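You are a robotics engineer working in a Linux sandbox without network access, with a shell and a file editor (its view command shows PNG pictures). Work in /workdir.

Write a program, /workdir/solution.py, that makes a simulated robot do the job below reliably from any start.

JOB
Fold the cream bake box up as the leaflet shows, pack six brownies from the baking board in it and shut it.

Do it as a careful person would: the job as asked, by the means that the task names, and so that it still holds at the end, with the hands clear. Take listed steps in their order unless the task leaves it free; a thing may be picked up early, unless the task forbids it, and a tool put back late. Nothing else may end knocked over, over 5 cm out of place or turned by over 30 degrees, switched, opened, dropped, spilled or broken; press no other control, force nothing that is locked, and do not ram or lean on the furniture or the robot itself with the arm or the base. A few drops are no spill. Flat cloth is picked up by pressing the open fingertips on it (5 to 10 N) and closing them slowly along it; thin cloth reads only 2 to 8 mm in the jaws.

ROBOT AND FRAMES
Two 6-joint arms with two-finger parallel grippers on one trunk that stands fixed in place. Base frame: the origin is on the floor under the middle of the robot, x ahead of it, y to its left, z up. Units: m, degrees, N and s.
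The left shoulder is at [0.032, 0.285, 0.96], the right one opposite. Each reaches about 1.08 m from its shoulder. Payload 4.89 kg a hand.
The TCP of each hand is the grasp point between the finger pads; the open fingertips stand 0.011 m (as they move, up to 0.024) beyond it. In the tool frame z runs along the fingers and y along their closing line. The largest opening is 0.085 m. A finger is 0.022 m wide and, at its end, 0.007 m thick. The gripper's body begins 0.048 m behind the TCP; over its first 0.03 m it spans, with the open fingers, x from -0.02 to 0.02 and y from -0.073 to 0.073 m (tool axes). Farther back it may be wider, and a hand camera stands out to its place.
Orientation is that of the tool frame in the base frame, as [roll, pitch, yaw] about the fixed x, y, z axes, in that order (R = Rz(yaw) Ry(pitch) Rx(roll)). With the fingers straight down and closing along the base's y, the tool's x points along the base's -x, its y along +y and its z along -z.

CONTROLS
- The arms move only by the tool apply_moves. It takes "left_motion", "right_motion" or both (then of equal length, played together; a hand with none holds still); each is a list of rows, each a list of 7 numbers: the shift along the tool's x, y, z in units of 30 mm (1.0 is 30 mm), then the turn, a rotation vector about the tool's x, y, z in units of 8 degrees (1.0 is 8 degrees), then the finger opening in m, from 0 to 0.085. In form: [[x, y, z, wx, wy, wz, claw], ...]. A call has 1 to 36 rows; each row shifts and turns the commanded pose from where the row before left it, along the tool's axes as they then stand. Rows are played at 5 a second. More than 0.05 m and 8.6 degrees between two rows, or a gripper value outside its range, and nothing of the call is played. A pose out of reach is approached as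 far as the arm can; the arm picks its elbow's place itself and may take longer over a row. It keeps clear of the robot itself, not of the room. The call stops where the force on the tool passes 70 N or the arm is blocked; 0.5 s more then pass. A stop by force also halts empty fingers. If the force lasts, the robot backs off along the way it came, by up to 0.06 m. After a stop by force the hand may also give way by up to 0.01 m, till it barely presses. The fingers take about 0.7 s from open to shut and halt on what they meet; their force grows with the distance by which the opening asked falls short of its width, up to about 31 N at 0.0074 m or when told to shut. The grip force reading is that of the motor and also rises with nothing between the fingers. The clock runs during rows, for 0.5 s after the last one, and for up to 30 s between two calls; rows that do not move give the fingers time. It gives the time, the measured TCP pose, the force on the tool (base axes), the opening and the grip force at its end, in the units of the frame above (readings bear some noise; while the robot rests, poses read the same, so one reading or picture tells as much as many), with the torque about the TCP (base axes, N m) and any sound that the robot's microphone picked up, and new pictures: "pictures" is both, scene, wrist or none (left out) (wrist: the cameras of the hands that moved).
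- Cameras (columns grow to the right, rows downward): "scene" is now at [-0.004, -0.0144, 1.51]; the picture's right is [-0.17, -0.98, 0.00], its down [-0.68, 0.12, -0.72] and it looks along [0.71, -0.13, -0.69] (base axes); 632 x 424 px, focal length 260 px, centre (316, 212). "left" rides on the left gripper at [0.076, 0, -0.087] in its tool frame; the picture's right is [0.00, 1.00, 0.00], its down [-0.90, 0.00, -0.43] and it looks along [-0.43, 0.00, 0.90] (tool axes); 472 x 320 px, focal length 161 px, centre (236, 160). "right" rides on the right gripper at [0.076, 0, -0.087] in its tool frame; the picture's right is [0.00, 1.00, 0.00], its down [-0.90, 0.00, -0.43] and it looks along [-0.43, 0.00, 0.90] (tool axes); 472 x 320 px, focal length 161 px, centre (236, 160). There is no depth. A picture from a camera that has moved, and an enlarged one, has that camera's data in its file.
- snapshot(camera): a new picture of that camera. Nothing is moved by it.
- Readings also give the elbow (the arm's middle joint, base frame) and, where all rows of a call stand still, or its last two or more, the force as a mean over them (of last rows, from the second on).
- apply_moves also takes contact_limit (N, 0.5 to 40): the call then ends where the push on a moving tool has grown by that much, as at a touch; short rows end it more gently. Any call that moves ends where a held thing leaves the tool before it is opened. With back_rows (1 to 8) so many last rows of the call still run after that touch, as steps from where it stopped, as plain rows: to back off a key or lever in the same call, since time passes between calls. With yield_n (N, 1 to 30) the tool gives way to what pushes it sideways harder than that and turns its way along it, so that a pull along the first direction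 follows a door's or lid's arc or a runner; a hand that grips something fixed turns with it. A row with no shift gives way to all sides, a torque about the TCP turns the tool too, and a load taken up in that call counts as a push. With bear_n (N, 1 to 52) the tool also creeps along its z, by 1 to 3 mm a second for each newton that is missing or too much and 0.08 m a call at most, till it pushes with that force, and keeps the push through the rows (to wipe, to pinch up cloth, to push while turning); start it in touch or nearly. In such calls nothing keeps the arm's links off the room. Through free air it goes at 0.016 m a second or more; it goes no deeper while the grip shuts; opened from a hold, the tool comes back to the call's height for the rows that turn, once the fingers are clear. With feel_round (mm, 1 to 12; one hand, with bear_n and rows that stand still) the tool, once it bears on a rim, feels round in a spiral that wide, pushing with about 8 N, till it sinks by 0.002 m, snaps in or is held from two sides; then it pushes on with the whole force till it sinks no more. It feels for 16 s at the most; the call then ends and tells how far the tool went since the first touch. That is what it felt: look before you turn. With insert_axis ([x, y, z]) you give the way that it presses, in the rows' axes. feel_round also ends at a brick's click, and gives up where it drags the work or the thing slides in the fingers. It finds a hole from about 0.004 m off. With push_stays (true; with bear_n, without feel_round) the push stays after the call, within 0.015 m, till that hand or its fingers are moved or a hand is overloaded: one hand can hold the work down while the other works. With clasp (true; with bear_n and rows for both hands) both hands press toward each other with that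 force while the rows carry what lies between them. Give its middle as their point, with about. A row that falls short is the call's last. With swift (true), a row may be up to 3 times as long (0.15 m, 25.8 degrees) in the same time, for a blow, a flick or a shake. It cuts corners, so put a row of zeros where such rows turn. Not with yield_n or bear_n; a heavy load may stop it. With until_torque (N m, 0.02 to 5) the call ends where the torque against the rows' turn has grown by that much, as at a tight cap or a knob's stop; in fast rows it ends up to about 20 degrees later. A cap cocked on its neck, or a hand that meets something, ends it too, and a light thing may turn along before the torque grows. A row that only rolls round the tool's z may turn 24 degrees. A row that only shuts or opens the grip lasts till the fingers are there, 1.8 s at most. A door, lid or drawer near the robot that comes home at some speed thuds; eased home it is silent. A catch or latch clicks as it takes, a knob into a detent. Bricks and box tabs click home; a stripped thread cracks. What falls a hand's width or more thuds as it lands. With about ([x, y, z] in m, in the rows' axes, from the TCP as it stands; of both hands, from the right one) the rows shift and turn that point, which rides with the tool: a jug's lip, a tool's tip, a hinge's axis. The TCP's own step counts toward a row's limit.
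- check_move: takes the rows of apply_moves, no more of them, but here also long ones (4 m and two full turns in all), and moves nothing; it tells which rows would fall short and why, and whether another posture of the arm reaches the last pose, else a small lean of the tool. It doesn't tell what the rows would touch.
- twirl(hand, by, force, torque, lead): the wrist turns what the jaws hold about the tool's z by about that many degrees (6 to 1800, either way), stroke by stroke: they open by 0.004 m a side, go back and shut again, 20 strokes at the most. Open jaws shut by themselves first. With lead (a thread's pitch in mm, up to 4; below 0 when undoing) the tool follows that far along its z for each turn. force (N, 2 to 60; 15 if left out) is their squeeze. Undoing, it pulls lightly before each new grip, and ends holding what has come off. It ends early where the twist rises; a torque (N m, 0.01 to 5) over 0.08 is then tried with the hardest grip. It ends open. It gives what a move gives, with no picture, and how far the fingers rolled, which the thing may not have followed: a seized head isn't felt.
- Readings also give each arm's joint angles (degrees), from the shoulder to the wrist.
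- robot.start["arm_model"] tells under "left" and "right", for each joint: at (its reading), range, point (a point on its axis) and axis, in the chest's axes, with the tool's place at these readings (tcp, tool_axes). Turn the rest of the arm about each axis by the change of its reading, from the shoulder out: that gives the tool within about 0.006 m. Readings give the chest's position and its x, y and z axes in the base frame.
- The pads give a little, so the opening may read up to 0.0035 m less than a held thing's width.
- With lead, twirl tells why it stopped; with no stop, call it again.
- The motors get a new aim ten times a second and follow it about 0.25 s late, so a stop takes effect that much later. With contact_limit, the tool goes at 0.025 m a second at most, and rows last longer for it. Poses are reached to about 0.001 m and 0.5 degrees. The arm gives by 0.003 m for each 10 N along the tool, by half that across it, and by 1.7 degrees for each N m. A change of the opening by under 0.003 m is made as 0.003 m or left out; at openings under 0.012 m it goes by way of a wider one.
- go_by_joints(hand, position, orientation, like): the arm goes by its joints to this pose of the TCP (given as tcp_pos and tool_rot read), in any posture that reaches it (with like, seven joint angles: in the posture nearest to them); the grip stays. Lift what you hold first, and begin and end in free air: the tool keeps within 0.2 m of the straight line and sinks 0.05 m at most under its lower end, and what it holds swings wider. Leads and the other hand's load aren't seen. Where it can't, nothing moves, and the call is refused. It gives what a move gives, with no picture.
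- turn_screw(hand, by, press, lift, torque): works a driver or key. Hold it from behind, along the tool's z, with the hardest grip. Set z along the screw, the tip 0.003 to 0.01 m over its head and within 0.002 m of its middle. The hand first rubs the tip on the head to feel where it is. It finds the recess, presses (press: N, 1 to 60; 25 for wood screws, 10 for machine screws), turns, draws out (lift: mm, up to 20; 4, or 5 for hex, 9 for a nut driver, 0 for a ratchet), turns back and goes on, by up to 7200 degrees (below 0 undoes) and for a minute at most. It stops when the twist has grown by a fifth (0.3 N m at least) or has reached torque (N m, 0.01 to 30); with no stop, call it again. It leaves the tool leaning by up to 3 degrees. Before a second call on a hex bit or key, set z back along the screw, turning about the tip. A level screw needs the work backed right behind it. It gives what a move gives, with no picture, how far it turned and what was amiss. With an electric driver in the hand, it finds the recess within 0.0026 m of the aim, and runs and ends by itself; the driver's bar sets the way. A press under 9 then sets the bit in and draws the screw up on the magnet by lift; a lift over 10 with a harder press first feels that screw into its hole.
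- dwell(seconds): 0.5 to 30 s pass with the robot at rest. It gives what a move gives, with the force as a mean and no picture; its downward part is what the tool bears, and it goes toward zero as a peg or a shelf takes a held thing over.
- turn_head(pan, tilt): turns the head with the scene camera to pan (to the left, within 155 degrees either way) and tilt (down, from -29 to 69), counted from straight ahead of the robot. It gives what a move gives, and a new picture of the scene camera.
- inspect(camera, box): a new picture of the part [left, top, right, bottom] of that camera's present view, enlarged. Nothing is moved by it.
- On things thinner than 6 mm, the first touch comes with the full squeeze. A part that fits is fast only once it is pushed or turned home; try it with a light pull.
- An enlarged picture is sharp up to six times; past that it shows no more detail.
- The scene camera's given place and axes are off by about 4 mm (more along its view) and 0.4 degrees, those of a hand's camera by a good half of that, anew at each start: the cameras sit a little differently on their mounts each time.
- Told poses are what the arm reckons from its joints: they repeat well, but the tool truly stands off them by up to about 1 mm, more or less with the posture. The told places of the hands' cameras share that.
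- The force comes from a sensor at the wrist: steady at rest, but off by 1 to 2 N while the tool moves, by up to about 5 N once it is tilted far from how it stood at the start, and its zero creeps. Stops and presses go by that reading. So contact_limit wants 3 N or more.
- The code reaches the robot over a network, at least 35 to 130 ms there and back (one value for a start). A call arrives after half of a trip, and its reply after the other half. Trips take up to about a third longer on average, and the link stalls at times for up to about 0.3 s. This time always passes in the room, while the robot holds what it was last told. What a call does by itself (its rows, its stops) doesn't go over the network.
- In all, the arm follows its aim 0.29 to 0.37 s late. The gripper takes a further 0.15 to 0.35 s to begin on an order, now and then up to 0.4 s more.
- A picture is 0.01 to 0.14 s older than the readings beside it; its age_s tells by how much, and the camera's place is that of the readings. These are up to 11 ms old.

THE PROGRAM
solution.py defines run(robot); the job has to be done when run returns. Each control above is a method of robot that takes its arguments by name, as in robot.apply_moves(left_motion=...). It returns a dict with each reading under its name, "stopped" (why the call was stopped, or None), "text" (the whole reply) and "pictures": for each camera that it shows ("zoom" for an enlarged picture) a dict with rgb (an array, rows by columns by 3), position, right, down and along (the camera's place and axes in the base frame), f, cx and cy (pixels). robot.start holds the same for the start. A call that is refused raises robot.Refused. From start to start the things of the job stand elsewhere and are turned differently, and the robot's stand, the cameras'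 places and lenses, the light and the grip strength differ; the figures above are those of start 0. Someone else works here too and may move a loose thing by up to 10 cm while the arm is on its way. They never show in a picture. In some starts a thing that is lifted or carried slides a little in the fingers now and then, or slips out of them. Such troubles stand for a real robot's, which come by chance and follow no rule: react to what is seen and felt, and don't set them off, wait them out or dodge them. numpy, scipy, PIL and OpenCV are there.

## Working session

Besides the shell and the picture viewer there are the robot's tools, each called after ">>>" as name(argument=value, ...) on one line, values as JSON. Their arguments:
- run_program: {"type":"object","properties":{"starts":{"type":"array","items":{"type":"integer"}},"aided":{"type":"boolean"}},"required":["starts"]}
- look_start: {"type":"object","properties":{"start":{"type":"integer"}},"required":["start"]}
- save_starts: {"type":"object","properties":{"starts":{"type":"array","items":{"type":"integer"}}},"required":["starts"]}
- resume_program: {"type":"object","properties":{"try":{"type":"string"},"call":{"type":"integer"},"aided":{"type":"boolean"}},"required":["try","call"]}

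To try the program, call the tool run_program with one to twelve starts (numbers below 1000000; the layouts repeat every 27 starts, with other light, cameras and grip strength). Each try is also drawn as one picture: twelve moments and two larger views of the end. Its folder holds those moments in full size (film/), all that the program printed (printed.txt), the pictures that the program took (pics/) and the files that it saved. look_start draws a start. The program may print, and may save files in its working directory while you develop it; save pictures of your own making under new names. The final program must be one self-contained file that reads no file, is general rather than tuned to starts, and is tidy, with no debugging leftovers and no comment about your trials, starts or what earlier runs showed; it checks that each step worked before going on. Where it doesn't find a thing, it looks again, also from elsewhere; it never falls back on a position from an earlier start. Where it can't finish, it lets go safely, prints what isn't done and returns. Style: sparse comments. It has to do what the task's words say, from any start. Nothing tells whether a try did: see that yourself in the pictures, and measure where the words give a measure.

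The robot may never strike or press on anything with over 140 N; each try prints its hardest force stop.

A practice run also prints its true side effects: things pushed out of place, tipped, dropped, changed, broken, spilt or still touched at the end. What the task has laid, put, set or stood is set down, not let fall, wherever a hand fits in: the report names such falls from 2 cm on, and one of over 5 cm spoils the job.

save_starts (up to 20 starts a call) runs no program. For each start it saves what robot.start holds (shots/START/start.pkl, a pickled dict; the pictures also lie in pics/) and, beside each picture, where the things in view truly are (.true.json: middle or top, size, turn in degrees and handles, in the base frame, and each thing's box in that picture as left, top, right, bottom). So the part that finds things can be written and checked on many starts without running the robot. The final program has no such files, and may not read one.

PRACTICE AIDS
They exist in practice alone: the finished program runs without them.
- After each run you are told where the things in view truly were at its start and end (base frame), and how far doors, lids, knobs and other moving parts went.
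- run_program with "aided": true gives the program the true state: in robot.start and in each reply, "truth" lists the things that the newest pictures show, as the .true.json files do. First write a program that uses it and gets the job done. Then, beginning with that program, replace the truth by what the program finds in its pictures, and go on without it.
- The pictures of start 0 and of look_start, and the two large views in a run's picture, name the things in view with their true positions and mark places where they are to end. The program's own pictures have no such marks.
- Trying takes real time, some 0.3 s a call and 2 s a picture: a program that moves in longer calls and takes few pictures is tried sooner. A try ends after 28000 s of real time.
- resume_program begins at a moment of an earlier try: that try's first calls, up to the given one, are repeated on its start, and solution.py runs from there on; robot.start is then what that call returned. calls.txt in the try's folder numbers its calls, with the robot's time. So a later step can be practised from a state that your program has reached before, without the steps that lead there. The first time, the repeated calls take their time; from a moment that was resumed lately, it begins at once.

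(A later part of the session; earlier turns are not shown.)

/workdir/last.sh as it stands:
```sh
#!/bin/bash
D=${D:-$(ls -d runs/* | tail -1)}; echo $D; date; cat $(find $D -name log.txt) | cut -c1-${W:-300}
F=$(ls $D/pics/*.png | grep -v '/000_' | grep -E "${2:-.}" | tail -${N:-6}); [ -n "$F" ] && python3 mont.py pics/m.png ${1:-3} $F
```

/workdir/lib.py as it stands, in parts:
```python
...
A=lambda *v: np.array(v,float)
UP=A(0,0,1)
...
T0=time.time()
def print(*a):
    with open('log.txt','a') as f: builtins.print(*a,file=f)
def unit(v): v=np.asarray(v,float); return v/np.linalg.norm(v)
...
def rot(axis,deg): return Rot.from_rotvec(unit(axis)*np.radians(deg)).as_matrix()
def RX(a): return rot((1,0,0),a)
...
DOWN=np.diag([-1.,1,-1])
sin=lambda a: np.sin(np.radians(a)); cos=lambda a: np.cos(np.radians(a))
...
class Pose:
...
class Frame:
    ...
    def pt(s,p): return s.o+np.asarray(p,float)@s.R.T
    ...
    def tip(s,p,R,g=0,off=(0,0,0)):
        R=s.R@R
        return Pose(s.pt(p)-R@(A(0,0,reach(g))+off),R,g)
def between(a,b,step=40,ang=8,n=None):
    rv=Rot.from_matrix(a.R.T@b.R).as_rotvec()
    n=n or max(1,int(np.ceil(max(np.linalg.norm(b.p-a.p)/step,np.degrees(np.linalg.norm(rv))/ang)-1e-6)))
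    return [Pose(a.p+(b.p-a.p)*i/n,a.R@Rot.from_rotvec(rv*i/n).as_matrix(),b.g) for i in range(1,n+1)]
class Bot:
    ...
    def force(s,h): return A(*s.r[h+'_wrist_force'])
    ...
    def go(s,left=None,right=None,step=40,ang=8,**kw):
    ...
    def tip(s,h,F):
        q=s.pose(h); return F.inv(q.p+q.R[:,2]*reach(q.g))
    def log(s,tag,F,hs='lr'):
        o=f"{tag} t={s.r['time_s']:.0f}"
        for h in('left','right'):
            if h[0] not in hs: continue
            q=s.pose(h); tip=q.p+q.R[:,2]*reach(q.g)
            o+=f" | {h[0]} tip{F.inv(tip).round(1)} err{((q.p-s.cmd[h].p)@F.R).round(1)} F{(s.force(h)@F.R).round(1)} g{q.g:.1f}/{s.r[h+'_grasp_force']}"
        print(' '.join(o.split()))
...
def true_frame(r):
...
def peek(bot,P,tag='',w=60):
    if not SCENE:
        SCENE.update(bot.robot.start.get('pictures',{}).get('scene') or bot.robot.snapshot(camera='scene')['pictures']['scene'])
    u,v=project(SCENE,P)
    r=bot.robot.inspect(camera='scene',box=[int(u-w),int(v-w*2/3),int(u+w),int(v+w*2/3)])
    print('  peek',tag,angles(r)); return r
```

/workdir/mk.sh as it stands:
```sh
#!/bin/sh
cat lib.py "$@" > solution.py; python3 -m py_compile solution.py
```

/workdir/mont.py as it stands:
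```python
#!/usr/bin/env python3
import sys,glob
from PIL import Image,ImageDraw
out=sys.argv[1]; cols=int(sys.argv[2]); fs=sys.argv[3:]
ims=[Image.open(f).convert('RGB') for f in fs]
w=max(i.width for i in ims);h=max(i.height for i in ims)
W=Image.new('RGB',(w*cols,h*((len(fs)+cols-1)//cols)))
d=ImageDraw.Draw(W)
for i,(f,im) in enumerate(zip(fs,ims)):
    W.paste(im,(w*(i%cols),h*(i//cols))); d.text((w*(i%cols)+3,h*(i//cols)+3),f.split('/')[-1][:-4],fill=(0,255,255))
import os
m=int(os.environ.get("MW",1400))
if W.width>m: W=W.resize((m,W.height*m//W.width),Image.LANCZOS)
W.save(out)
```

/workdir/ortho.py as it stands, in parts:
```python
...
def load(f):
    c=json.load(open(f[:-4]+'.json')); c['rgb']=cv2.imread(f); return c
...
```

```bash
cd /workdir; N=12 bash last.sh 4
```

```text
runs/009_start2
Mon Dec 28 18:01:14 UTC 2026
press t=5 | l tip[ 0.2 200.1 5.4] err[0.1 0.1 4.4] F[-1.5 -1.5 8.5] g0.0/26.0 | r tip[ 0.2 -39.8 6.7] err[0.1 0.1 4.6] F[-1.6 1.4 9.4] g0.0/25.9
dragged t=8 | l tip[ 2.2 199.8 5.3] err[ 1.9 -0.3 4.3] F[ 3.8 -1. 7.1] g0.0/26.0 | r tip[ 2. -41.2 6.9] err[ 1.9 -1.2 4.9] F[ 2.5 -2. 9.6] g0.0/25.6
out t=10 | l tip[-160.1 30.1 -19.6] err[-0.1 0.1 0.3] F[-1.1 -2.8 1. ] g0.0/28.6 | r tip[ 1.8 -41.1 6.9] err[ 1.7 -1.1 4.9] F[ 1.4 -0.7 9.4] g0.0/25.9
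  peek  box[0.722, 0.069, 0.741],-3.0,0 fw=0 ls=0 wt=-0 lbe=0 iw=-0 rs=0 lfe=0 rfe=0
[722.4063881   68.59575216 740.        ] -2.897679137535524
under t=12 | l tip[-125.6 30.2 -14.6] err[-0.5 0.2 -0.6] F[-5.8 -2.1 -1.2] g0.0/28.5
arc 0 t=14 | l tip[-125.1 29.9 -6. ] err[-0. -0.2 -1. ] F[-2.2 -1.9 -4.6] g0.0/28.3
  peek  box[0.729, 0.067, 0.742],-5.0,0 ls=14 fw=0 wt=-0 lbe=0 lfe=0 iw=-0 rs=0 rfe=0
arc 4 t=15 | l tip[-125.3 29.8 -3.2] err[-0.3 -0.2 -0.9] F[-1.7 -2.6 -4.7] g0.0/28.2
arc 8 t=16 | l tip[-124.4 30.1 -0.8] err[ 0.3 0. -1.1] F[-2.7 -2.5 -4.3] g0.0/28.5
  peek  box[0.729, 0.067, 0.742],-6.0,0 ls=18 fw=0 wt=-0 lbe=0 lfe=0 iw=-0 rs=0 rfe=0
arc 15 t=18 | l tip[-123.3 30.2 3.9] err[ 0.4 0.2 -1. ] F[-2.4 -3.2 -4.8] g0.0/28.6
arc 30 t=20 | l tip[-119.5 30.1 13.2] err[ 0.4 0.1 -1. ] F[-2.3 -3.4 -5. ] g0.0/28.1
  peek  box[0.729, 0.068, 0.743],-6.0,1 ls=34 fw=0 wt=-0 lbe=0 lfe=0 iw=-0 rs=1 rfe=0
  peek rel box[0.729, 0.068, 0.741],-6.0,0 ls=14 fw=0 wt=-0 lbe=0 lfe=0 iw=-0 rs=1 rfe=0
x -110 t=24 | l tip[-109.8 29.9 31.8] err[ 0.2 -0.1 -0.2] F[-3.2 -3.4 -1.4] g0.0/28.3
  peek  box[0.73, 0.068, 0.741],-6.0,0 ls=51 fw=0 wt=-0 lbe=0 lfe=0 iw=-0 rs=1 rfe=0
  peek rel box[0.73, 0.068, 0.741],-6.0,0 ls=22 fw=0 wt=-0 lbe=0 lfe=0 iw=-0 rs=1 rfe=0
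x -90 t=28 | l tip[-91. 30.3 36.4] err[-1. 0.3 1.3] F[-6.9 -1.8 1.3] g0.0/28.5
  peek  box[0.74, 0.063, 0.741],-9.0,0 ls=62 fw=0 wt=-0 lbe=0 lfe=0 iw=-0 rs=1 rfe=0
  peek rel box[0.74, 0.063, 0.741],-10.0,0 ls=29 fw=0 wt=-0 lbe=0 lfe=0 iw=-0 rs=1 rfe=0
x -70 t=33 | l tip[-71.1 31.1 34.7] err[-1.1 1. 2.6] F[-9.5 -0.3 5.8] g0.0/28.3
  peek  box[0.758, 0.051, 0.741],-17.0,0 ls=59 fw=0 lfe=0 lbe=0 wt=-0 iw=-0 rs=1 rfe=0
  peek rel box[0.758, 0.051, 0.741],-17.0,0 ls=30 fw=0 lfe=0 wt=-0 iw=-0 lbe=0 rs=1 rfe=0
x -60 t=38 | l tip[-60.9 31. 24.1] err[-0.9 0.9 2. ] F[-8. 0.9 4.4] g0.0/28.2
  peek  box[0.773, 0.035, 0.741],-25.0,0 ls=41 fw=0 lfe=0 wt=-0 lbe=0 iw=-0 rs=1 bw=0
  peek rel box[0.773, 0.035, 0.741],-25.0,0 ls=30 fw=0 lfe=0 wt=-0 iw=-0 rs=1 bw=0 lbe=0
  peek later box[0.773, 0.035, 0.741],-25.0,0 ls=30 fw=0 lfe=0 wt=-0 iw=-0 rs=1 bw=0 lbe=0
113.19962358474731
```

View /workdir/pics/m.png

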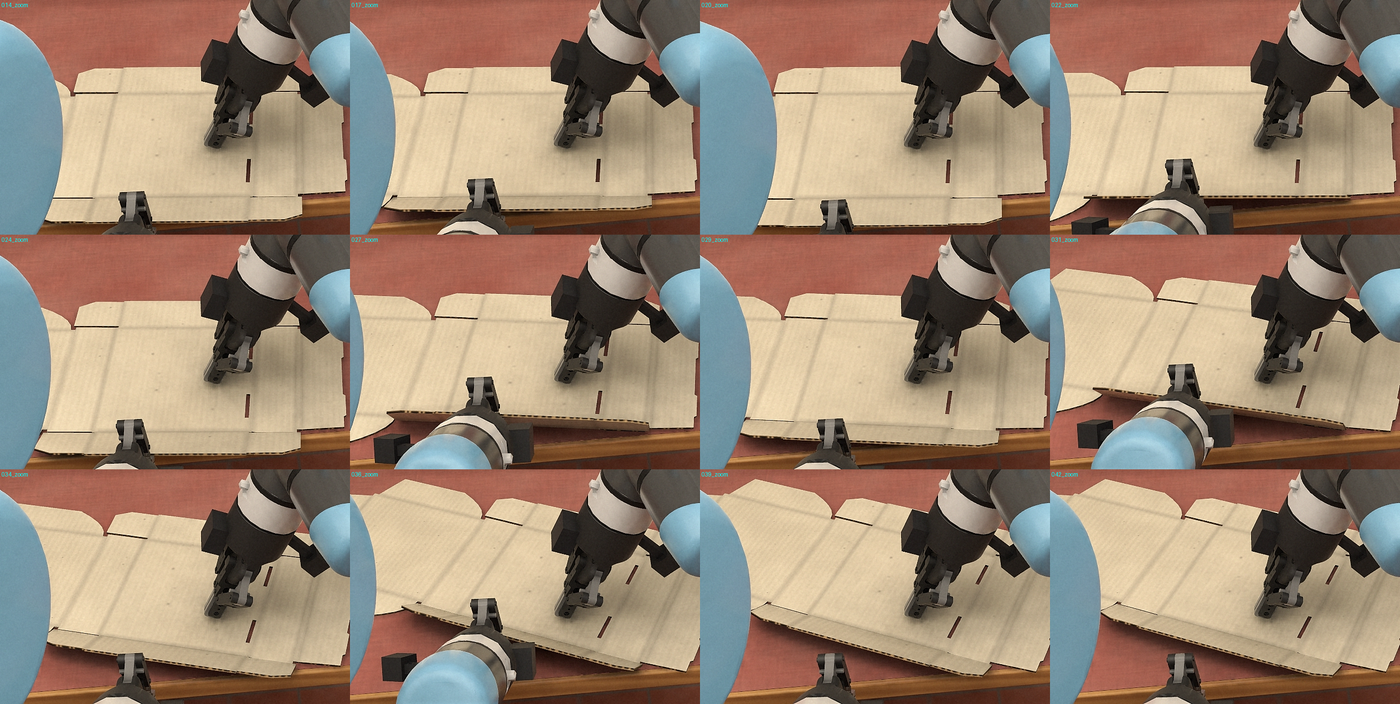

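```bash
cd /workdir
cat > kin.py <<'E'
import pickle
from lib import *
from builtins import print
ST=pickle.load(open('/workdir/shots/0/start.pkl','rb'))
class Arm:
    def __init__(s,h,st=ST):
        m=st['arm_model'][h]; k=[0,1,3,4,5,6]
        s.at=np.array(m['at'])[k]; s.rng=np.array(m['range'])[k]; s.pt=np.array(m['point'])[k]*1000+A(0,0,960); s.ax=np.array([unit(m['axis'][i]) for i in k])
        s.tcp=np.array(m['tcp'])*1000+A(0,0,960); s.R=Rot.from_matrix(np.array(m['tool_axes']).T).as_matrix(); s.q=s.at.copy()
    def fk(s,q):
        R=np.eye(3);t=np.zeros(3);P=[];W=[]
        Rs=Rot.from_rotvec(s.ax*np.radians(q-s.at)[:,None]).as_matrix()
        for i in range(6):
            P.append(R@s.pt[i]+t);W.append(R@s.ax[i]); R=R@Rs[i]; t=P[-1]-R@s.pt[i]
        return R@s.tcp+t,R@s.R,np.array(P),np.array(W)
    def ik(s,pose,q=None,it=30):
        q=(s.q if q is None else q).copy()
        for _ in range(it):
            p,R,P,W=s.fk(q); e=np.r_[(pose.p-p)/300,Rot.from_matrix(pose.R@R.T).as_rotvec()]
            if np.abs(e).max()<1e-3: break
            J=np.vstack([np.cross(W,p-P).T/300,W.T]); d=J.T@np.linalg.solve(J@J.T+1e-4*np.eye(6),e)
            q=np.clip(q+np.degrees(d)*min(1,.3/np.abs(d).max()),s.rng[:,0],s.rng[:,1])
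        s.q=q; return q,np.linalg.norm(e)*300
    def pose(s): p,R,_,_=s.fk(s.q); return Pose(p,R,0)
    def follow(s,path,tag=None):
        a=s.pose();worst=0;Q=[]
        for b in([path] if isinstance(path,Pose) else path):
            for c in between(a,b): q,e=s.ik(c); worst=max(worst,e); Q.append(q)
            a=b
        Q=np.array(Q)
        if tag: print(tag,'err %.1f'%worst,'end',q.round(0),'min',Q.min(0).round(0),'max',Q.max(0).round(0),'step %.0f'%(np.abs(np.diff(Q,axis=0)).max() if len(Q)>1 else 0))
        return worst
E
cat >> lib.py <<'E'
def axes(z,y):
    z=unit(z); y=unit(y-z*(z@np.asarray(y,float))); return np.column_stack([np.cross(y,z),y,z])
def about(F,pose,pt,axis,deg):
    R=rot(F.R@A(*axis),deg); c=F.pt(pt); return Pose(c+R@(pose.p-c),R@pose.R,pose.g)
def side_pinch(F,s,a,g,back=0,Y=-55,skew=35):
    d=A(-s*cos(skew),sin(skew),0)
    p=Pose(F.pt(A(s*124,Y,1.5)-back*d),F.R@axes(d,A(0,0,-s)),g)
    return about(F,p,(s*86.5,0,1.5),(0,-s,0),a)
E
cat > t1.py <<'E'
from kin import *
for yc,edge,ty in((50,615,0),(250,680,0),(290,740,-42)):
    print(yc,edge)
    L=Arm('left');R=Arm('right')
    Fs=[Frame(edge+cos(ty)*(100-95*t),yc+sin(ty)*(100-95*t),ty-25-65*t) for t in np.linspace(0,1,9)]
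    L.follow(side_pinch(Fs[0],-1,0,30,60),'pre'); L.follow([side_pinch(F,-1,0,0) for F in Fs],'turn')
    L.follow([side_pinch(Fs[-1],-1,a,0) for a in range(0,151,10)],'fold')
    R.follow(side_pinch(Fs[-1],1,0,30,60),'rpre');R.follow([side_pinch(Fs[-1],1,a,0) for a in range(0,151,10)],'rfold')
E
python3 t1.py; grep -h "'leaflet'" runs/*/printed.txt | head -1
```

```text
50 615
pre err 0.1 end [ 46.  80.  94. 265. 146. -90.] min [ 15.  21.  88. 112.  96. -90.] max [ 46.  80. 114. 265. 150.  11.] step 15
turn err 115.4 end [-14.  81. 110. 273.  21. -90.] min [-14.  80.  91. 261.  21. -90.] max [ 43.  84. 117. 273. 143. -90.] step 9
fold err 47.6 end [  40.   52.  104.  153.  156. -158.] min [ -14.   37.  104.  153.   21. -164.] max [ 40.  81. 136. 273. 156. -90.] step 13
rpre err 73.9 end [ -6.  82. 113. 273.  29. -90.] min [-14.  -3. 107. 114.  29. -90.] max [ -6.  82. 148. 273.  90. -20.] step 14
rfold err 24.6 end [  47.   55.   88.  126.  155. -143.] min [  -2.   40.   88.  126.   33. -154.] max [ 47.  81. 128. 273. 155. -89.] step 8
250 680
pre err 66.9 end [ 16.  82. 111. 273. 116. -90.] min [ 13.  20.  89. 113.  96. -90.] max [ 24.  82. 122. 273. 133.   9.] step 16
turn err 106.2 end [-36.  80.  97. 267.  -1. -90.] min [-36.  80.  97. 267.  -1. -90.] max [ 14.  83. 116. 273. 114. -90.] step 9
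fold err 409.4 end [  19.   53.   72.  273. -149.  -24.] min [ -36.   30.   72.  267. -149.  -90.] max [ 19.  80.  97. 273.  -1.  -3.] step 69
rpre err 0.0 end [ 21.  81.  91. 261.  56. -90.] min [-13.  -0.  91. 114.  56. -90.] max [ 21.  81. 136. 262.  91. -19.] step 13
rfold err 0.1 end [  53.   83.   23.   78.  152. -131.] min [  23.   53.   23.   78.   58. -144.] max [ 53.  83.  97. 257. 152. -90.] step 11
290 740
pre err 16.1 end [-27.  80. 105. 273.  31. -90.] min [-27.  18.  89. 114.  31. -90.] max [ 13.  80. 129. 273. 104.   7.] step 14
turn err 623.2 end [-27. 112.   2.  95. -34. -90.] min [-30.  80.   2.  95. -34. -91.] max [-20. 112. 102. 271.  38. -90.] step 107
fold err 979.5 end [ -5.  41. 106.  33. -93. -70.] min [-27.  40.   2. -66. -93. -91.] max [ -5. 112. 106.  96. -33. -56.] step 150
rpre err 0.0 end [ 53.  88.  61. 239. 130. -90.] min [-11.   1.  61. 113.  92. -90.] max [ 53.  88. 123. 239. 138. -14.] step 10
rfold err 871.4 end [ 50. 112.   2. -66. 130. -85.] min [ 49.  65.   2. -66. 125. -90.] max [ 52. 112.  70. 236. 130. -84.] step 95
```

```bash
cd /workdir
python3 - <<'E'
s=open('/workdir/lib.py').read()
s=s[:s.index('def side_pinch')]+'''def fold_pose(F,hinge,out,a,r,g,n=0,flip=1,da=0):
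    """tip centre r from the hinge along a flap folded by a, n off its mid-plane to the inside"""
    out=A(*out); e=out*cos(a)+UP*sin(a); m=-out*sin(a)+UP*cos(a)
    a+=da; z=-(out*cos(a)+UP*sin(a)); y=(-out*sin(a)+UP*cos(a))*flip
    return F.tip(A(*hinge)+e*r+m*n,axes(z,y),g)
'''
open('/workdir/lib.py','w').write(s)
E
cat > e6.py <<'E'
def run(robot):
    b=Bot(robot); F=true_frame(robot.start); edge=615
    Rr=RX(25)@DOWN; Rl=DOWN
    def hands(F,z): return dict(right=Frame(0,0,0).tip(F.pt((0,-60,z+3))-A(0,0,740),Rr,0),left=Frame(0,0,0).tip(F.pt((0,220,z))-A(0,0,740),Rl,0))
    b.go(**hands(F,15)); b.go(**hands(F,-0.5),step=5); b.log('press',F)
    G=Frame(edge+90,100,-25)
    Fs=[Frame(*(F.o+(G.o-F.o)*t)[:2],F.yaw+(G.yaw-F.yaw)*t) for t in np.linspace(0,1,19)[1:]]
    b.go(left=[hands(f,-.5)['left'] for f in Fs],right=[hands(f,-.5)['right'] for f in Fs]); b.log('dragged',G)
    b.go(left=b.cmd['left']+(0,0,100),right=[b.cmd['right']+(0,0,80),b.cmd['right']+(-50,-250,150)])
    F=true_frame(peek(b,G.pt((0,0,40)),w=80)); print(F.o,F.yaw)
    P=lambda F,a,r,g,n=0: fold_pose(F,(-86.5,-55,1.5),(-1,0,0),a,r,g,n,-1 if (F.R@A(1,0,0))[1]<1 else 1)
    b.go(left=[P(F,40,110,40,-14),P(F,40,18,40,-16)],step=25); b.log('fork',F,'l'); peek(b,F.pt((0,0,40)))
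    b.go(left=[P(F,40,16,g,-(g-6)/2) for g in(34,28,22,16,10,6)]+[P(F,40,16,0)]*3); b.log('pinch',F,'l')
    F1=true_frame(peek(b,F.pt((0,0,40)))); print(F1.o,F1.yaw)
    G=Frame(edge+10,100,-90)
    Fs=[Frame(*(F.o+(G.o-F.o)*t)[:2],F.yaw+(G.yaw-F.yaw)*t) for t in np.linspace(0,1,15)[1:]]
    b.go(left=[P(f,40,16,0) for f in Fs]); b.log('turned',G,'l'); F=G
    G=true_frame(peek(b,F.pt((0,0,40)),w=90)); print(G.o,G.yaw)
    a0=40
    for a in (90,120,140,150):
        b.go(left=[P(F,x,16,0) for x in np.linspace(a0,a,int((a-a0)/7)+2)[1:]]); b.log(f'fold {a}',F,'l'); print(b.r['left_moment']); peek(b,F.pt((0,0,40)))
        a0=a-45
        b.go(left=[P(F,x,16,0) for x in np.linspace(a,a0,7)[1:]]);print(b.r['left_moment'])
        b.go(left=[P(F,a0,16,40)]*2); peek(b,F.pt((0,0,40)),'rel')
        if a<150: b.go(left=[P(F,a0,16,0)]*2)
    print(time.time()-T0)
E
cat > t1.py <<'E'
from kin import *
for yc,edge,ty in((50,615,0),(250,680,0),(290,740,-42)):
    print(yc,edge)
    L=Arm('left');R=Arm('right')
    P=lambda F,a,r,g,n=0: fold_pose(F,(-86.5,-55,1.5),(-1,0,0),a,r,g,n,-1)
    Q=lambda F,a,r,g,n=0: fold_pose(F,(86.5,-55,1.5),(1,0,0),a,r,g,n,1)
    Fs=[Frame(edge+cos(ty)*(100-95*t),yc+sin(ty)*(100-95*t),ty-25-65*t) for t in np.linspace(0,1,9)]
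    L.follow(P(Fs[0],40,110,0),'pre'); L.follow([P(F,40,16,0) for F in Fs],'turn')
    L.follow([P(Fs[-1],a,16,0) for a in range(40,151,10)],'fold')
    R.follow(Q(Fs[-1],40,110,0),'rpre');R.follow([Q(Fs[-1],a,16,0) for a in range(40,151,10)],'rfold')
E
python3 t1.py; sh mk.sh e6.py
```

```text
50 615
pre err 0.0 end [ 22.  38. 136. 223.  88.  88.] min [ 11.  15.  91. 113.  77.  17.] max [ 22.  38. 136. 223.  88.  88.] step 13
turn err 0.0 end [ -8.  36. 123. 150.  41. -12.] min [ -8.  36. 123. 150.  40. -12.] max [ 22.  50. 132. 224.  88.  88.] step 9
fold err 0.0 end [ 36.  55.  75.  85. 135.  55.] min [ -8.  29.  75.  85.  41. -12.] max [ 36.  55. 123. 152. 135.  55.] step 7
rpre err 0.0 end [ -4.  29. 122. 145.  40.  -7.] min [-15.   4. 103. 106.  40. -15.] max [ -4.  29. 122. 145.  85.  -7.] step 7
rfold err 0.0 end [ 42.  64.  54.  69. 130.  61.] min [-2. 32. 54. 69. 40. -3.] max [ 42.  64. 121. 164. 130.  61.] step 8
250 680
pre err 0.0 end [-12.  35. 142. 221.  63.  64.] min [-12.  14.  91. 113.  63.  15.] max [ 10.  35. 142. 221.  87.  64.] step 14
turn err 0.0 end [-26.  38. 108. 118.  47. -38.] min [-27.  36. 108. 118.  40. -38.] max [ -6.  48. 137. 222.  67.  69.] step 9
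fold err 0.0 end [ 18.  48.  94. 114. 145.  33.] min [-26.  30.  94. 114.  47. -38.] max [ 18.  48. 112. 141. 145.  33.] step 6
rpre err 0.0 end [ 15.  44.  99. 160.  42.  23.] min [-14.   4.  99. 105.  42. -14.] max [ 15.  44. 107. 160.  87.  23.] step 6
rfold err 809.8 end [ 45. 112.   2. -66. 116.  63.] min [ 17.  48.   2. -66.  43.  26.] max [ 45. 112.  96. 168. 116.  63.] step 125
290 740
pre err 0.0 end [-26.  34. 112. 142.  40.  -5.] min [-26.  20.  90. 112.  40.  -5.] max [  7.  34. 112. 142.  84.  10.] step 6
turn err 0.0 end [-18.  70.  37.  61.  67. -69.] min [-24.  37.  37.  61.  40. -69.] max [-18.  70. 112. 158.  67.   6.] step 9
fold err 0.0 end [  8.  58. 103. 205. 136. -53.] min [-18.  41.  37.  61.  67. -69.] max [  8.  70. 105. 205. 136. -46.] step 8
rpre err 0.0 end [ 37.  49.  99. 197.  82.  83.] min [-14.   3.  99. 107.  70. -11.] max [ 37.  49. 117. 197.  87.  83.] step 7
rfold err 904.4 end [ 40. 112.   2. -66.  92.  89.] min [ 38.  53.   2. -66.  82.  82.] max [ 41. 112.  94. 197.  92.  89.] step 123
```

>>> run_program(starts=[0], aided=true)

```text
start 0: the program ran to its end; ended at 56 s after 34 calls; force stops 0; side effects: none; picture: runs/010_start0/film.png
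truly, at the start (base frame, m): cream bake box middle [0.768, 0.037, 0.741], turned 31.0 degrees; brownie middle [0.967, -0.33, 0.761], turned -132.0 degrees; cream bake box inside top [0.767, 0.038, 0.743], turned 31.0 degrees; brownie middle [0.855, -0.33, 0.761], turned -134.0 degrees; brownie middle [0.845, -0.218, 0.761], turned -132.0 degrees; brownie middle [0.794, -0.274, 0.761], turned -137.0 degrees; brownie middle [0.906, -0.274, 0.761], turned -132.0 degrees; brownie middle [0.916, -0.386, 0.761], turned -129.0 degrees; cream bake box back wall middle [0.708, 0.138, 0.741], turned to -0.0 degrees (shut 90.0, open 0.0); cream bake box lid middle [0.651, 0.234, 0.741], turned to -0.0 degrees (shut 90.0, open 0.0); cream bake box left back ear middle [0.612, 0.08, 0.741], turned to 0.0 degrees (shut 90.0, open 0.0); cream bake box left lid wing middle [0.562, 0.184, 0.741], turned to 0.0 degrees (shut 90.0, open 0.0); cream bake box right lid wing middle [0.737, 0.289, 0.741], turned to 0.0 degrees (shut 90.0, open 0.0); cream bake box right back ear middle [0.805, 0.194, 0.741], turned to 0.0 degrees (shut 90.0, open 0.0); cream bake box lid flap middle [0.596, 0.326, 0.741], turned to 0.0 degrees (shut 90.0, open 0.0); cream bake box left side middle [0.672, -0.021, 0.741], turned to 0.0 degrees (shut 90.0, open 0.0)
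truly, at the end (base frame, m): cream bake box middle [0.768, 0.076, 0.742], turned 3.0 degrees; brownie middle [0.967, -0.33, 0.761], turned -132.0 degrees; cream bake box inside top [0.768, 0.078, 0.743], turned 3.0 degrees; brownie middle [0.855, -0.33, 0.761], turned -134.0 degrees; brownie middle [0.845, -0.218, 0.761], turned -132.0 degrees; brownie middle [0.794, -0.274, 0.761], turned -137.0 degrees; brownie middle [0.906, -0.274, 0.761], turned -132.0 degrees; brownie middle [0.916, -0.386, 0.761], turned -129.0 degrees; cream bake box left back ear middle [0.65, 0.187, 0.742], turned to 0.0 degrees (shut 90.0, open 0.0); cream bake box left side middle [0.656, 0.07, 0.742], turned to -0.0 degrees (shut 90.0, open 0.0); cream bake box left lid wing middle [0.653, 0.303, 0.742], turned to 0.0 degrees (shut 90.0, open 0.0); cream bake box back wall middle [0.762, 0.193, 0.742], turned to -0.0 degrees (shut 90.0, open 0.0); cream bake box lid middle [0.755, 0.305, 0.742], turned to 0.0 degrees (shut 90.0, open 0.0); cream bake box left front ear middle [0.663, -0.047, 0.742], turned to 0.0 degrees (shut 90.0, open 0.0); cream bake box inner wall middle [0.778, -0.098, 0.742], turned to 0.0 degrees (shut 90.0, open 0.0); cream bake box wall top middle [0.776, -0.07, 0.742], turned to 0.0 degrees (shut 90.0, open 0.0)
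truly, parts that move: cream bake box back wall turns from 90 (shut) to 0 (open) degrees: -0 at the start, -0 to -0 on the way, -0 at the end; cream bake box lid turns from 90 (shut) to 0 (open) degrees: -0 at the start, -0 to -0 on the way, 0 at the end; cream bake box left back ear turns from 90 (shut) to 0 (open) degrees: 0 at the start, 0 to 0 on the way, 0 at the end; cream bake box left lid wing turns from 90 (shut) to 0 (open) degrees: 0 at the start, 0 to 0 on the way, 0 at the end; cream bake box right lid wing turns from 90 (shut) to 0 (open) degrees: 0 at the start, 0 to 0 on the way, 0 at the end; cream bake box right back ear turns from 90 (shut) to 0 (open) degrees: 0 at the start, 0 to 0 on the way, 0 at the end; cream bake box lid flap turns from 90 (shut) to 0 (open) degrees: 0 at the start, 0 to 0 on the way, 0 at the end; cream bake box left side turns from 90 (shut) to 0 (open) degrees: 0 at the start, 0 to 0 on the way, -0 at the end
```

```bash
cd /workdir; N=12 bash last.sh 4
```

```text
runs/010_start0
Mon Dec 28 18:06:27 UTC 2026
press t=5 | l tip[ 0.1 220. 2.5] err[0. 0.1 3. ] F[-1.8 1.2 7.6] g0.0/20.8 | r tip[ 0. -60.6 4.2] err[ 0. -0.5 1.7] F[-1.4 -0.3 1.4] g0.0/25.1
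dragged t=9 | l tip[ -1. 220.4 2.4] err[-1. 0.4 2.9] F[-4.3 -0.6 8.2] g0.0/20.8 | r tip[ 0.8 -59.6 4.1] err[0.8 0.4 1.6] F[ 1.8 -1.4 1.6] g0.0/24.6
  peek  box[0.77, 0.073, 0.742],4.0,0 l=0 rlw=0 bw=-0 lf=0 rbe=0 llw=0 lbe=0 lfe=0
[769.69677833  72.81260194 740.        ] 3.9334414288895894
fork t=17 | l tip[-129.3 -55.6 -1.7] err[-15.6 -0.4 -4. ] F[-39.2 3.7 -9. ] g58.8/20.8
  peek  box[0.77, 0.073, 0.742],4.0,0 ls=-0 lfe=0 fw=0 wt=0 lbe=0 iw=0 bw=-0 rs=0
pinch t=24 | l tip[-122.4 -55.7 16.6] err[-14.7 -0.7 -2. ] F[-39.7 6.2 0.5] g80.0/24.0
  peek  box[0.77, 0.073, 0.742],4.0,0 ls=-0 lfe=0 fw=0 wt=0 lbe=0 iw=0 bw=-0 rs=0
[769.6  73.  740. ] 4.029914490369802
turned t=28 | l tip[-99.7 -55. 11.6] err[-1. 0. -0.2] F[3.8 2. 1.2] g0.0/25.2
  peek  box[0.768, 0.076, 0.742],3.0,0 lbe=0 llw=0 ls=-0 bw=-0 l=0 lfe=0 iw=0 lf=0
[768.0990741   76.04812998 740.        ] 3.1084794082848792
fold 90 t=30 | l tip[-86.4 -54.6 17.9] err[0.1 0.4 0.4] F[-0.3 0. 0.3] g0.0/24.5
[-0.04, 0.0, 0.0]
  peek  box[0.768, 0.076, 0.742],3.0,0 lbe=0 llw=0 ls=-0 bw=-0 l=0 lfe=0 iw=0 wt=0
[0.5, 0.07, -0.12]
  peek rel box[0.768, 0.076, 0.742],3.0,0 lbe=0 llw=0 ls=-0 bw=-0 l=0 lfe=0 iw=0 wt=0
fold 120 t=38 | l tip[-77.9 -54.6 16.2] err[0.6 0.4 0.9] F[-1.7 0. -1.7] g0.0/25.1
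[-0.07, 0.02, 0.01]
  peek  box[0.768, 0.076, 0.742],3.0,0 lbe=0 ls=-0 llw=0 bw=-0 l=0 lfe=0 iw=0 wt=0
[0.27, -0.01, -0.01]
  peek rel box[0.768, 0.076, 0.742],3.0,0 lbe=0 llw=0 ls=-0 bw=-0 l=0 lfe=0 iw=0 wt=0
fold 140 t=45 | l tip[-74.2 -55.2 11.4] err[ 0.1 -0.2 -0.4] F[-2.5 -0.1 -3.2] g0.0/24.7
[0.14, 0.02, 0.02]
  peek  box[0.768, 0.076, 0.742],3.0,0 lbe=0 ls=-0 llw=0 bw=-0 lfe=0 l=0 iw=0 wt=0
[0.0, -0.03, 0.0]
  peek rel box[0.768, 0.076, 0.742],3.0,0 lbe=0 ls=-0 llw=0 bw=-0 l=0 lfe=0 iw=0 wt=0
fold 150 t=53 | l tip[-72.7 -54.6 9.9] err[-0. 0.3 0.4] F[-3. 0.7 -3.4] g0.0/25.0
[0.22, 0.09, 0.12]
  peek  box[0.768, 0.076, 0.742],3.0,0 lbe=0 ls=-0 llw=0 bw=-0 lfe=0 l=0 iw=0 wt=0
[-0.08, -0.04, 0.0]
  peek rel box[0.768, 0.076, 0.742],3.0,0 lbe=0 ls=-0 llw=0 bw=-0 l=0 lfe=0 iw=0 wt=0
81.58449530601501
```

View /workdir/pics/m.png

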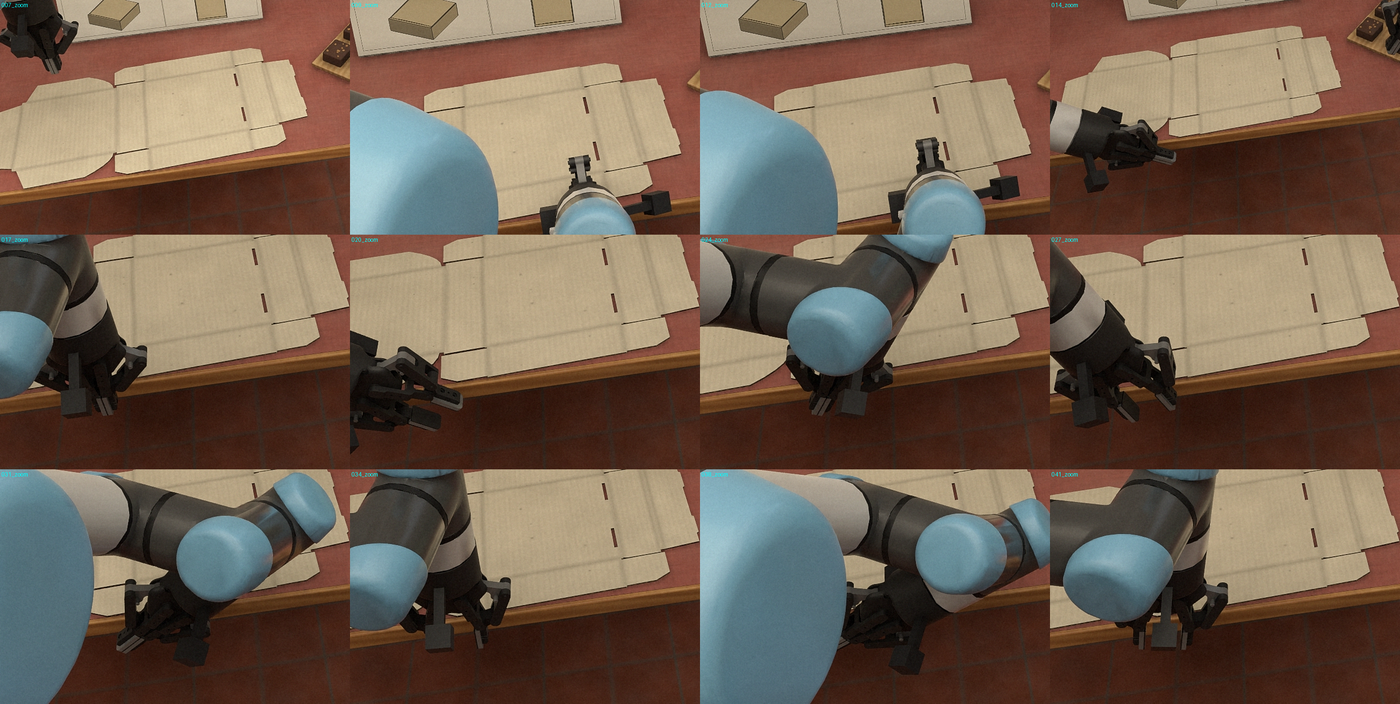

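```bash
cd /workdir; cat >> lib.py <<'E'
def press(b,want,step=2.0):
    """lower the hands till each bears its force"""
    b.go(**{h:[b.cmd[h]]*2 for h in want}); z={h:b.force(h)[2] for h in want}
    for i in range(8):
        miss={h:want[h]-(b.force(h)[2]-z[h]) for h in want}
        if all(m<0.25*want[h] for h,m in miss.items()): return True
        b.go(**{h:b.cmd[h]+(0,0,-min(m*0.45,6)) for h,m in miss.items()},step=3)
def drag(b,F,G,f=9):
    Rr=RX(25)@DOWN; Rl=DOWN
    W=Frame(0,0,0,0)
    b.go(right=W.tip(F.pt((0,-60,10)),Rr,0),left=W.tip(F.pt((0,220,8)),Rl,0))
    press(b,{'left':f,'right':f}); b.log('press',F)
    n=int(max(np.linalg.norm(G.o-F.o)/12,abs(G.yaw-F.yaw)/3))+1
    Fs=[Frame(*(F.o+(G.o-F.o)*t)[:2],F.yaw+(G.yaw-F.yaw)*t) for t in np.linspace(0,1,n+1)[1:]]
    b.go(**{h:[b.cmd[h]+(f.pt((0,y,0))-F.pt((0,y,0))) for f in Fs] for h,y in(('left',220),('right',-60))}); b.log('dragged',G)
    b.go(left=b.cmd['left']+(0,0,60),right=b.cmd['right']+(0,0,60))
E
python3 - <<'E'
s=open('/workdir/e6.py').read()
a=s.index("    Rr=RX(25)"); c=s.index("    P=lambda")
s=s[:a]+'''    G=Frame(edge+90,100,-25)
    for i in range(3):
        drag(b,F,G)
        F=true_frame(peek(b,G.pt((0,0,40)),w=80)); print(F.o,F.yaw)
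        if F.pt((-100,-44,0))[0]<edge+3: break
    else: return
    b.go(right=b.cmd['right']+(-50,-250,150))
'''+s[c:]
s=s.replace("    b.go(left=[P(F,40,110,40,-14),","    b.go(left=[P(F,40,110,40,-14)+(0,0,30),P(F,40,110,40,-14),")
open('/workdir/e6.py','w').write(s)
E
sh mk.sh e6.py
```

```text
(no output)
```

>>> run_program(starts=[0], aided=true)

```text
start 0: the program ran to its end; ended at 71 s after 46 calls; force stops 0; side effects: bake box left side is still touched; picture: runs/011_start0/film.png
truly, at the start (base frame, m): cream bake box middle [0.768, 0.037, 0.741], turned 31.0 degrees; brownie middle [0.967, -0.33, 0.761], turned -132.0 degrees; cream bake box inside top [0.767, 0.038, 0.743], turned 31.0 degrees; brownie middle [0.855, -0.33, 0.761], turned -134.0 degrees; brownie middle [0.845, -0.218, 0.761], turned -132.0 degrees; brownie middle [0.794, -0.274, 0.761], turned -137.0 degrees; brownie middle [0.906, -0.274, 0.761], turned -132.0 degrees; brownie middle [0.916, -0.386, 0.761], turned -129.0 degrees; cream bake box back wall middle [0.708, 0.138, 0.741], turned to -0.0 degrees (shut 90.0, open 0.0); cream bake box lid middle [0.651, 0.234, 0.741], turned to -0.0 degrees (shut 90.0, open 0.0); cream bake box left back ear middle [0.612, 0.08, 0.741], turned to 0.0 degrees (shut 90.0, open 0.0); cream bake box left lid wing middle [0.562, 0.184, 0.741], turned to 0.0 degrees (shut 90.0, open 0.0); cream bake box right lid wing middle [0.737, 0.289, 0.741], turned to 0.0 degrees (shut 90.0, open 0.0); cream bake box right back ear middle [0.805, 0.194, 0.741], turned to 0.0 degrees (shut 90.0, open 0.0); cream bake box lid flap middle [0.596, 0.326, 0.741], turned to 0.0 degrees (shut 90.0, open 0.0); cream bake box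 left side middle [0.672, -0.021, 0.741], turned to 0.0 degrees (shut 90.0, open 0.0)
truly, at the end (base frame, m): cream bake box middle [0.629, 0.096, 0.742], turned -90.0 degrees; brownie middle [0.967, -0.33, 0.761], turned -132.0 degrees; cream bake box inside top [0.631, 0.096, 0.743], turned -90.0 degrees; brownie middle [0.855, -0.33, 0.761], turned -134.0 degrees; brownie middle [0.845, -0.218, 0.761], turned -132.0 degrees; brownie middle [0.794, -0.274, 0.761], turned -137.0 degrees; brownie middle [0.906, -0.274, 0.761], turned -132.0 degrees; brownie middle [0.916, -0.386, 0.761], turned -129.0 degrees; cream bake box left front ear middle [0.512, 0.189, 0.764], turned to -0.8 degrees (shut 90.0, open 0.0); cream bake box left side middle [0.629, 0.188, 0.767], turned to 78.8 degrees (shut 90.0, open 0.0); cream bake box front wall middle [0.512, 0.097, 0.739], turned to -0.7 degrees (shut 90.0, open 0.0); cream bake box wall top middle [0.483, 0.097, 0.738], turned to -0.0 degrees (shut 90.0, open 0.0); cream bake box inner wall middle [0.455, 0.098, 0.737], turned to -0.0 degrees (shut 90.0, open 0.0); cream bake box left back ear middle [0.746, 0.187, 0.769], turned to -0.7 degrees (shut 90.0, open 0.0); cream bake box back wall middle [0.746, 0.096, 0.743], turned to -1.0 degrees (shut 90.0, open 0.0); cream bake box right front ear middle [0.511, -0.015, 0.74], turned to 0.3 degrees (shut 90.0, open 0.0)
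truly, parts that move: cream bake box back wall turns from 90 (shut) to 0 (open) degrees: -0 at the start, -2.9 to -0 on the way, -1 at the end; cream bake box lid turns from 90 (shut) to 0 (open) degrees: -0 at the start, -0 to -0 on the way, 0 at the end; cream bake box left back ear turns from 90 (shut) to 0 (open) degrees: 0 at the start, -7.9 to 0 on the way, -0.7 at the end; cream bake box left lid wing turns from 90 (shut) to 0 (open) degrees: 0 at the start, 0 to 0.1 on the way, 0.1 at the end; cream bake box right lid wing turns from 90 (shut) to 0 (open) degrees: 0 at the start, 0 to 0.1 on the way, 0.1 at the end; cream bake box right back ear turns from 90 (shut) to 0 (open) degrees: 0 at the start, 0 to 0 on the way, 0 at the end; cream bake box lid flap turns from 90 (shut) to 0 (open) degrees: 0 at the start, 0 to 0 on the way, 0 at the end; cream bake box left side turns from 90 (shut) to 0 (open) degrees: 0 at the start, 0 to 142.1 on the way, 78.8 at the end
```

```bash
cd /workdir; N=12 bash last.sh 4
```

```text
runs/011_start0
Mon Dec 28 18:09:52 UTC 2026
press t=8 | l tip[ -0. 219.8 2.6] err[-0.1 -0.1 3.8] F[-1.9 0.9 9.4] g0.0/21.1 | r tip[ 0.5 -60.3 3.7] err[ 0.4 -0.3 3.7] F[-2.3 0.3 6. ] g0.0/24.7
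dragged t=12 | l tip[ -1.3 220. 2.6] err[-1.2 0.1 3.8] F[-4.5 -1.8 9.6] g0.0/21.2 | r tip[ 2.4 -59.8 3.7] err[2.3 0.1 3.7] F[ 3.1 -1.2 4.9] g0.0/24.6
  peek  box[0.725, 0.085, 0.742],-5.0,0 rlw=0 l=-0 fw=0 ls=0 lfe=0 wt=-0 bw=-0 rbe=0
[724.79186084  85.00085176 740.        ] -5.338560771557687
press t=19 | l tip[ -0.2 219.2 2.7] err[-0.3 -0.8 4.3] F[-2.8 -0.1 8.7] g0.0/21.0 | r tip[ 0.3 -60.5 3.7] err[ 0.2 -0.5 4.3] F[-1.4 -1. 6.3] g0.0/24.4
dragged t=21 | l tip[ -1.2 219.7 2.7] err[-1.2 -0.3 4.3] F[-4.9 -1. 9.4] g0.0/21.2 | r tip[ 2.6 -60.2 3.8] err[ 2.4 -0.3 4.4] F[ 2.9 -0.8 5. ] g0.0/24.5
  peek  box[0.712, 0.097, 0.742],-17.0,0 l=0 fw=0 wt=-0 rlw=0 bw=-0 iw=-0 lfe=0 ls=0
[712.43961856  97.23550589 740.        ] -16.799496817169086
fork t=30 | l tip[-110.6 -55.5 1.1] err[-0. -0.6 0.3] F[0.7 0.8 0.6] g40.0/0.0
  peek  box[0.712, 0.097, 0.742],-17.0,0 ls=0 lfe=0 fw=0 wt=-0 lbe=0 iw=-0 bw=-0 rs=0
pinch t=37 | l tip[-98.6 -55.1 12.7] err[-0.2 -0.2 0.9] F[0.4 1.3 1. ] g9.2/14.2
  peek  box[0.729, 0.094, 0.744],-16.0,1 ls=19 lfe=0 fw=0 wt=-0 lbe=0 iw=-0 bw=-0 rs=1
[728.6  94.  740. ] -16.101454106580878
turned t=41 | l tip[-98.2 -54.8 12.7] err[0.2 0.2 0.8] F[3.3 1.5 1.8] g8.8/12.3
  peek  box[0.636, 0.086, 0.744],-86.0,2 ls=20 lfe=0 fw=0 wt=-0 lbe=0 iw=-0 bw=-2 rs=2
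[635.6  86.  740. ] -85.6499304637479
fold 90 t=44 | l tip[-85.2 -54.4 21.9] err[1.1 0.2 4.6] F[ 2. -2.1 6.5] g3.6/20.0
[-0.38, -0.23, -0.24]
  peek  box[0.633, 0.096, 0.745],-91.0,14 ls=87 lfe=0 fw=0 wt=-0 iw=-0 lbe=0 bw=-3 rs=1
[0.14, -0.15, -0.26]
  peek rel box[0.647, 0.099, 0.742],-80.0,0 ls=40 lfe=0 fw=0 wt=-0 iw=-0 lbe=0 bw=-0 rs=1
fold 120 t=51 | l tip[-78. -55.1 17.3] err[ 0.5 -0.2 2.2] F[-2.4 -0.5 1.3] g3.2/25.7
[-0.17, -0.12, 0.0]
  peek  box[0.627, 0.099, 0.743],-94.0,8 ls=119 lfe=0 fw=0 wt=-0 iw=-0 lbe=0 rs=1 rfe=0
[0.15, -0.08, -0.08]
  peek rel box[0.635, 0.099, 0.742],-87.0,0 lfe=0 ls=60 fw=-0 wt=-0 iw=-0 lbe=0 bw=-0 rfe=0
fold 140 t=59 | l tip[-73.9 -54.9 13. ] err[ 0.3 -0. 1.4] F[-3.3 -0.4 0.5] g3.2/25.7
[-0.16, -0.03, 0.1]
  peek  box[0.629, 0.1, 0.742],-92.0,2 lfe=-3 ls=139 fw=-0 wt=-0 iw=-0 rfe=0 lbe=-3 rs=1
[-0.08, -0.12, -0.01]
  peek rel box[0.631, 0.097, 0.742],-90.0,1 lfe=-1 ls=71 fw=-0 wt=-0 iw=-0 lbe=-1 bw=-1 rfe=0
fold 150 t=67 | l tip[-72.4 -54.3 12. ] err[0.2 0.5 3.1] F[-5.5 0.6 3.9] g6.4/29.1
[-0.49, -0.22, 0.22]
  peek  box[0.629, 0.098, 0.742],-92.0,3 lfe=-8 ls=142 fw=-1 wt=-0 iw=-0 rfe=0 rs=1 lbe=-8
[-0.06, 0.01, -0.02]
  peek rel box[0.629, 0.096, 0.742],-90.0,1 lfe=-1 ls=79 fw=-1 wt=-0 iw=-0 lbe=-1 bw=-1 rfe=0
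138.54665637016296
```

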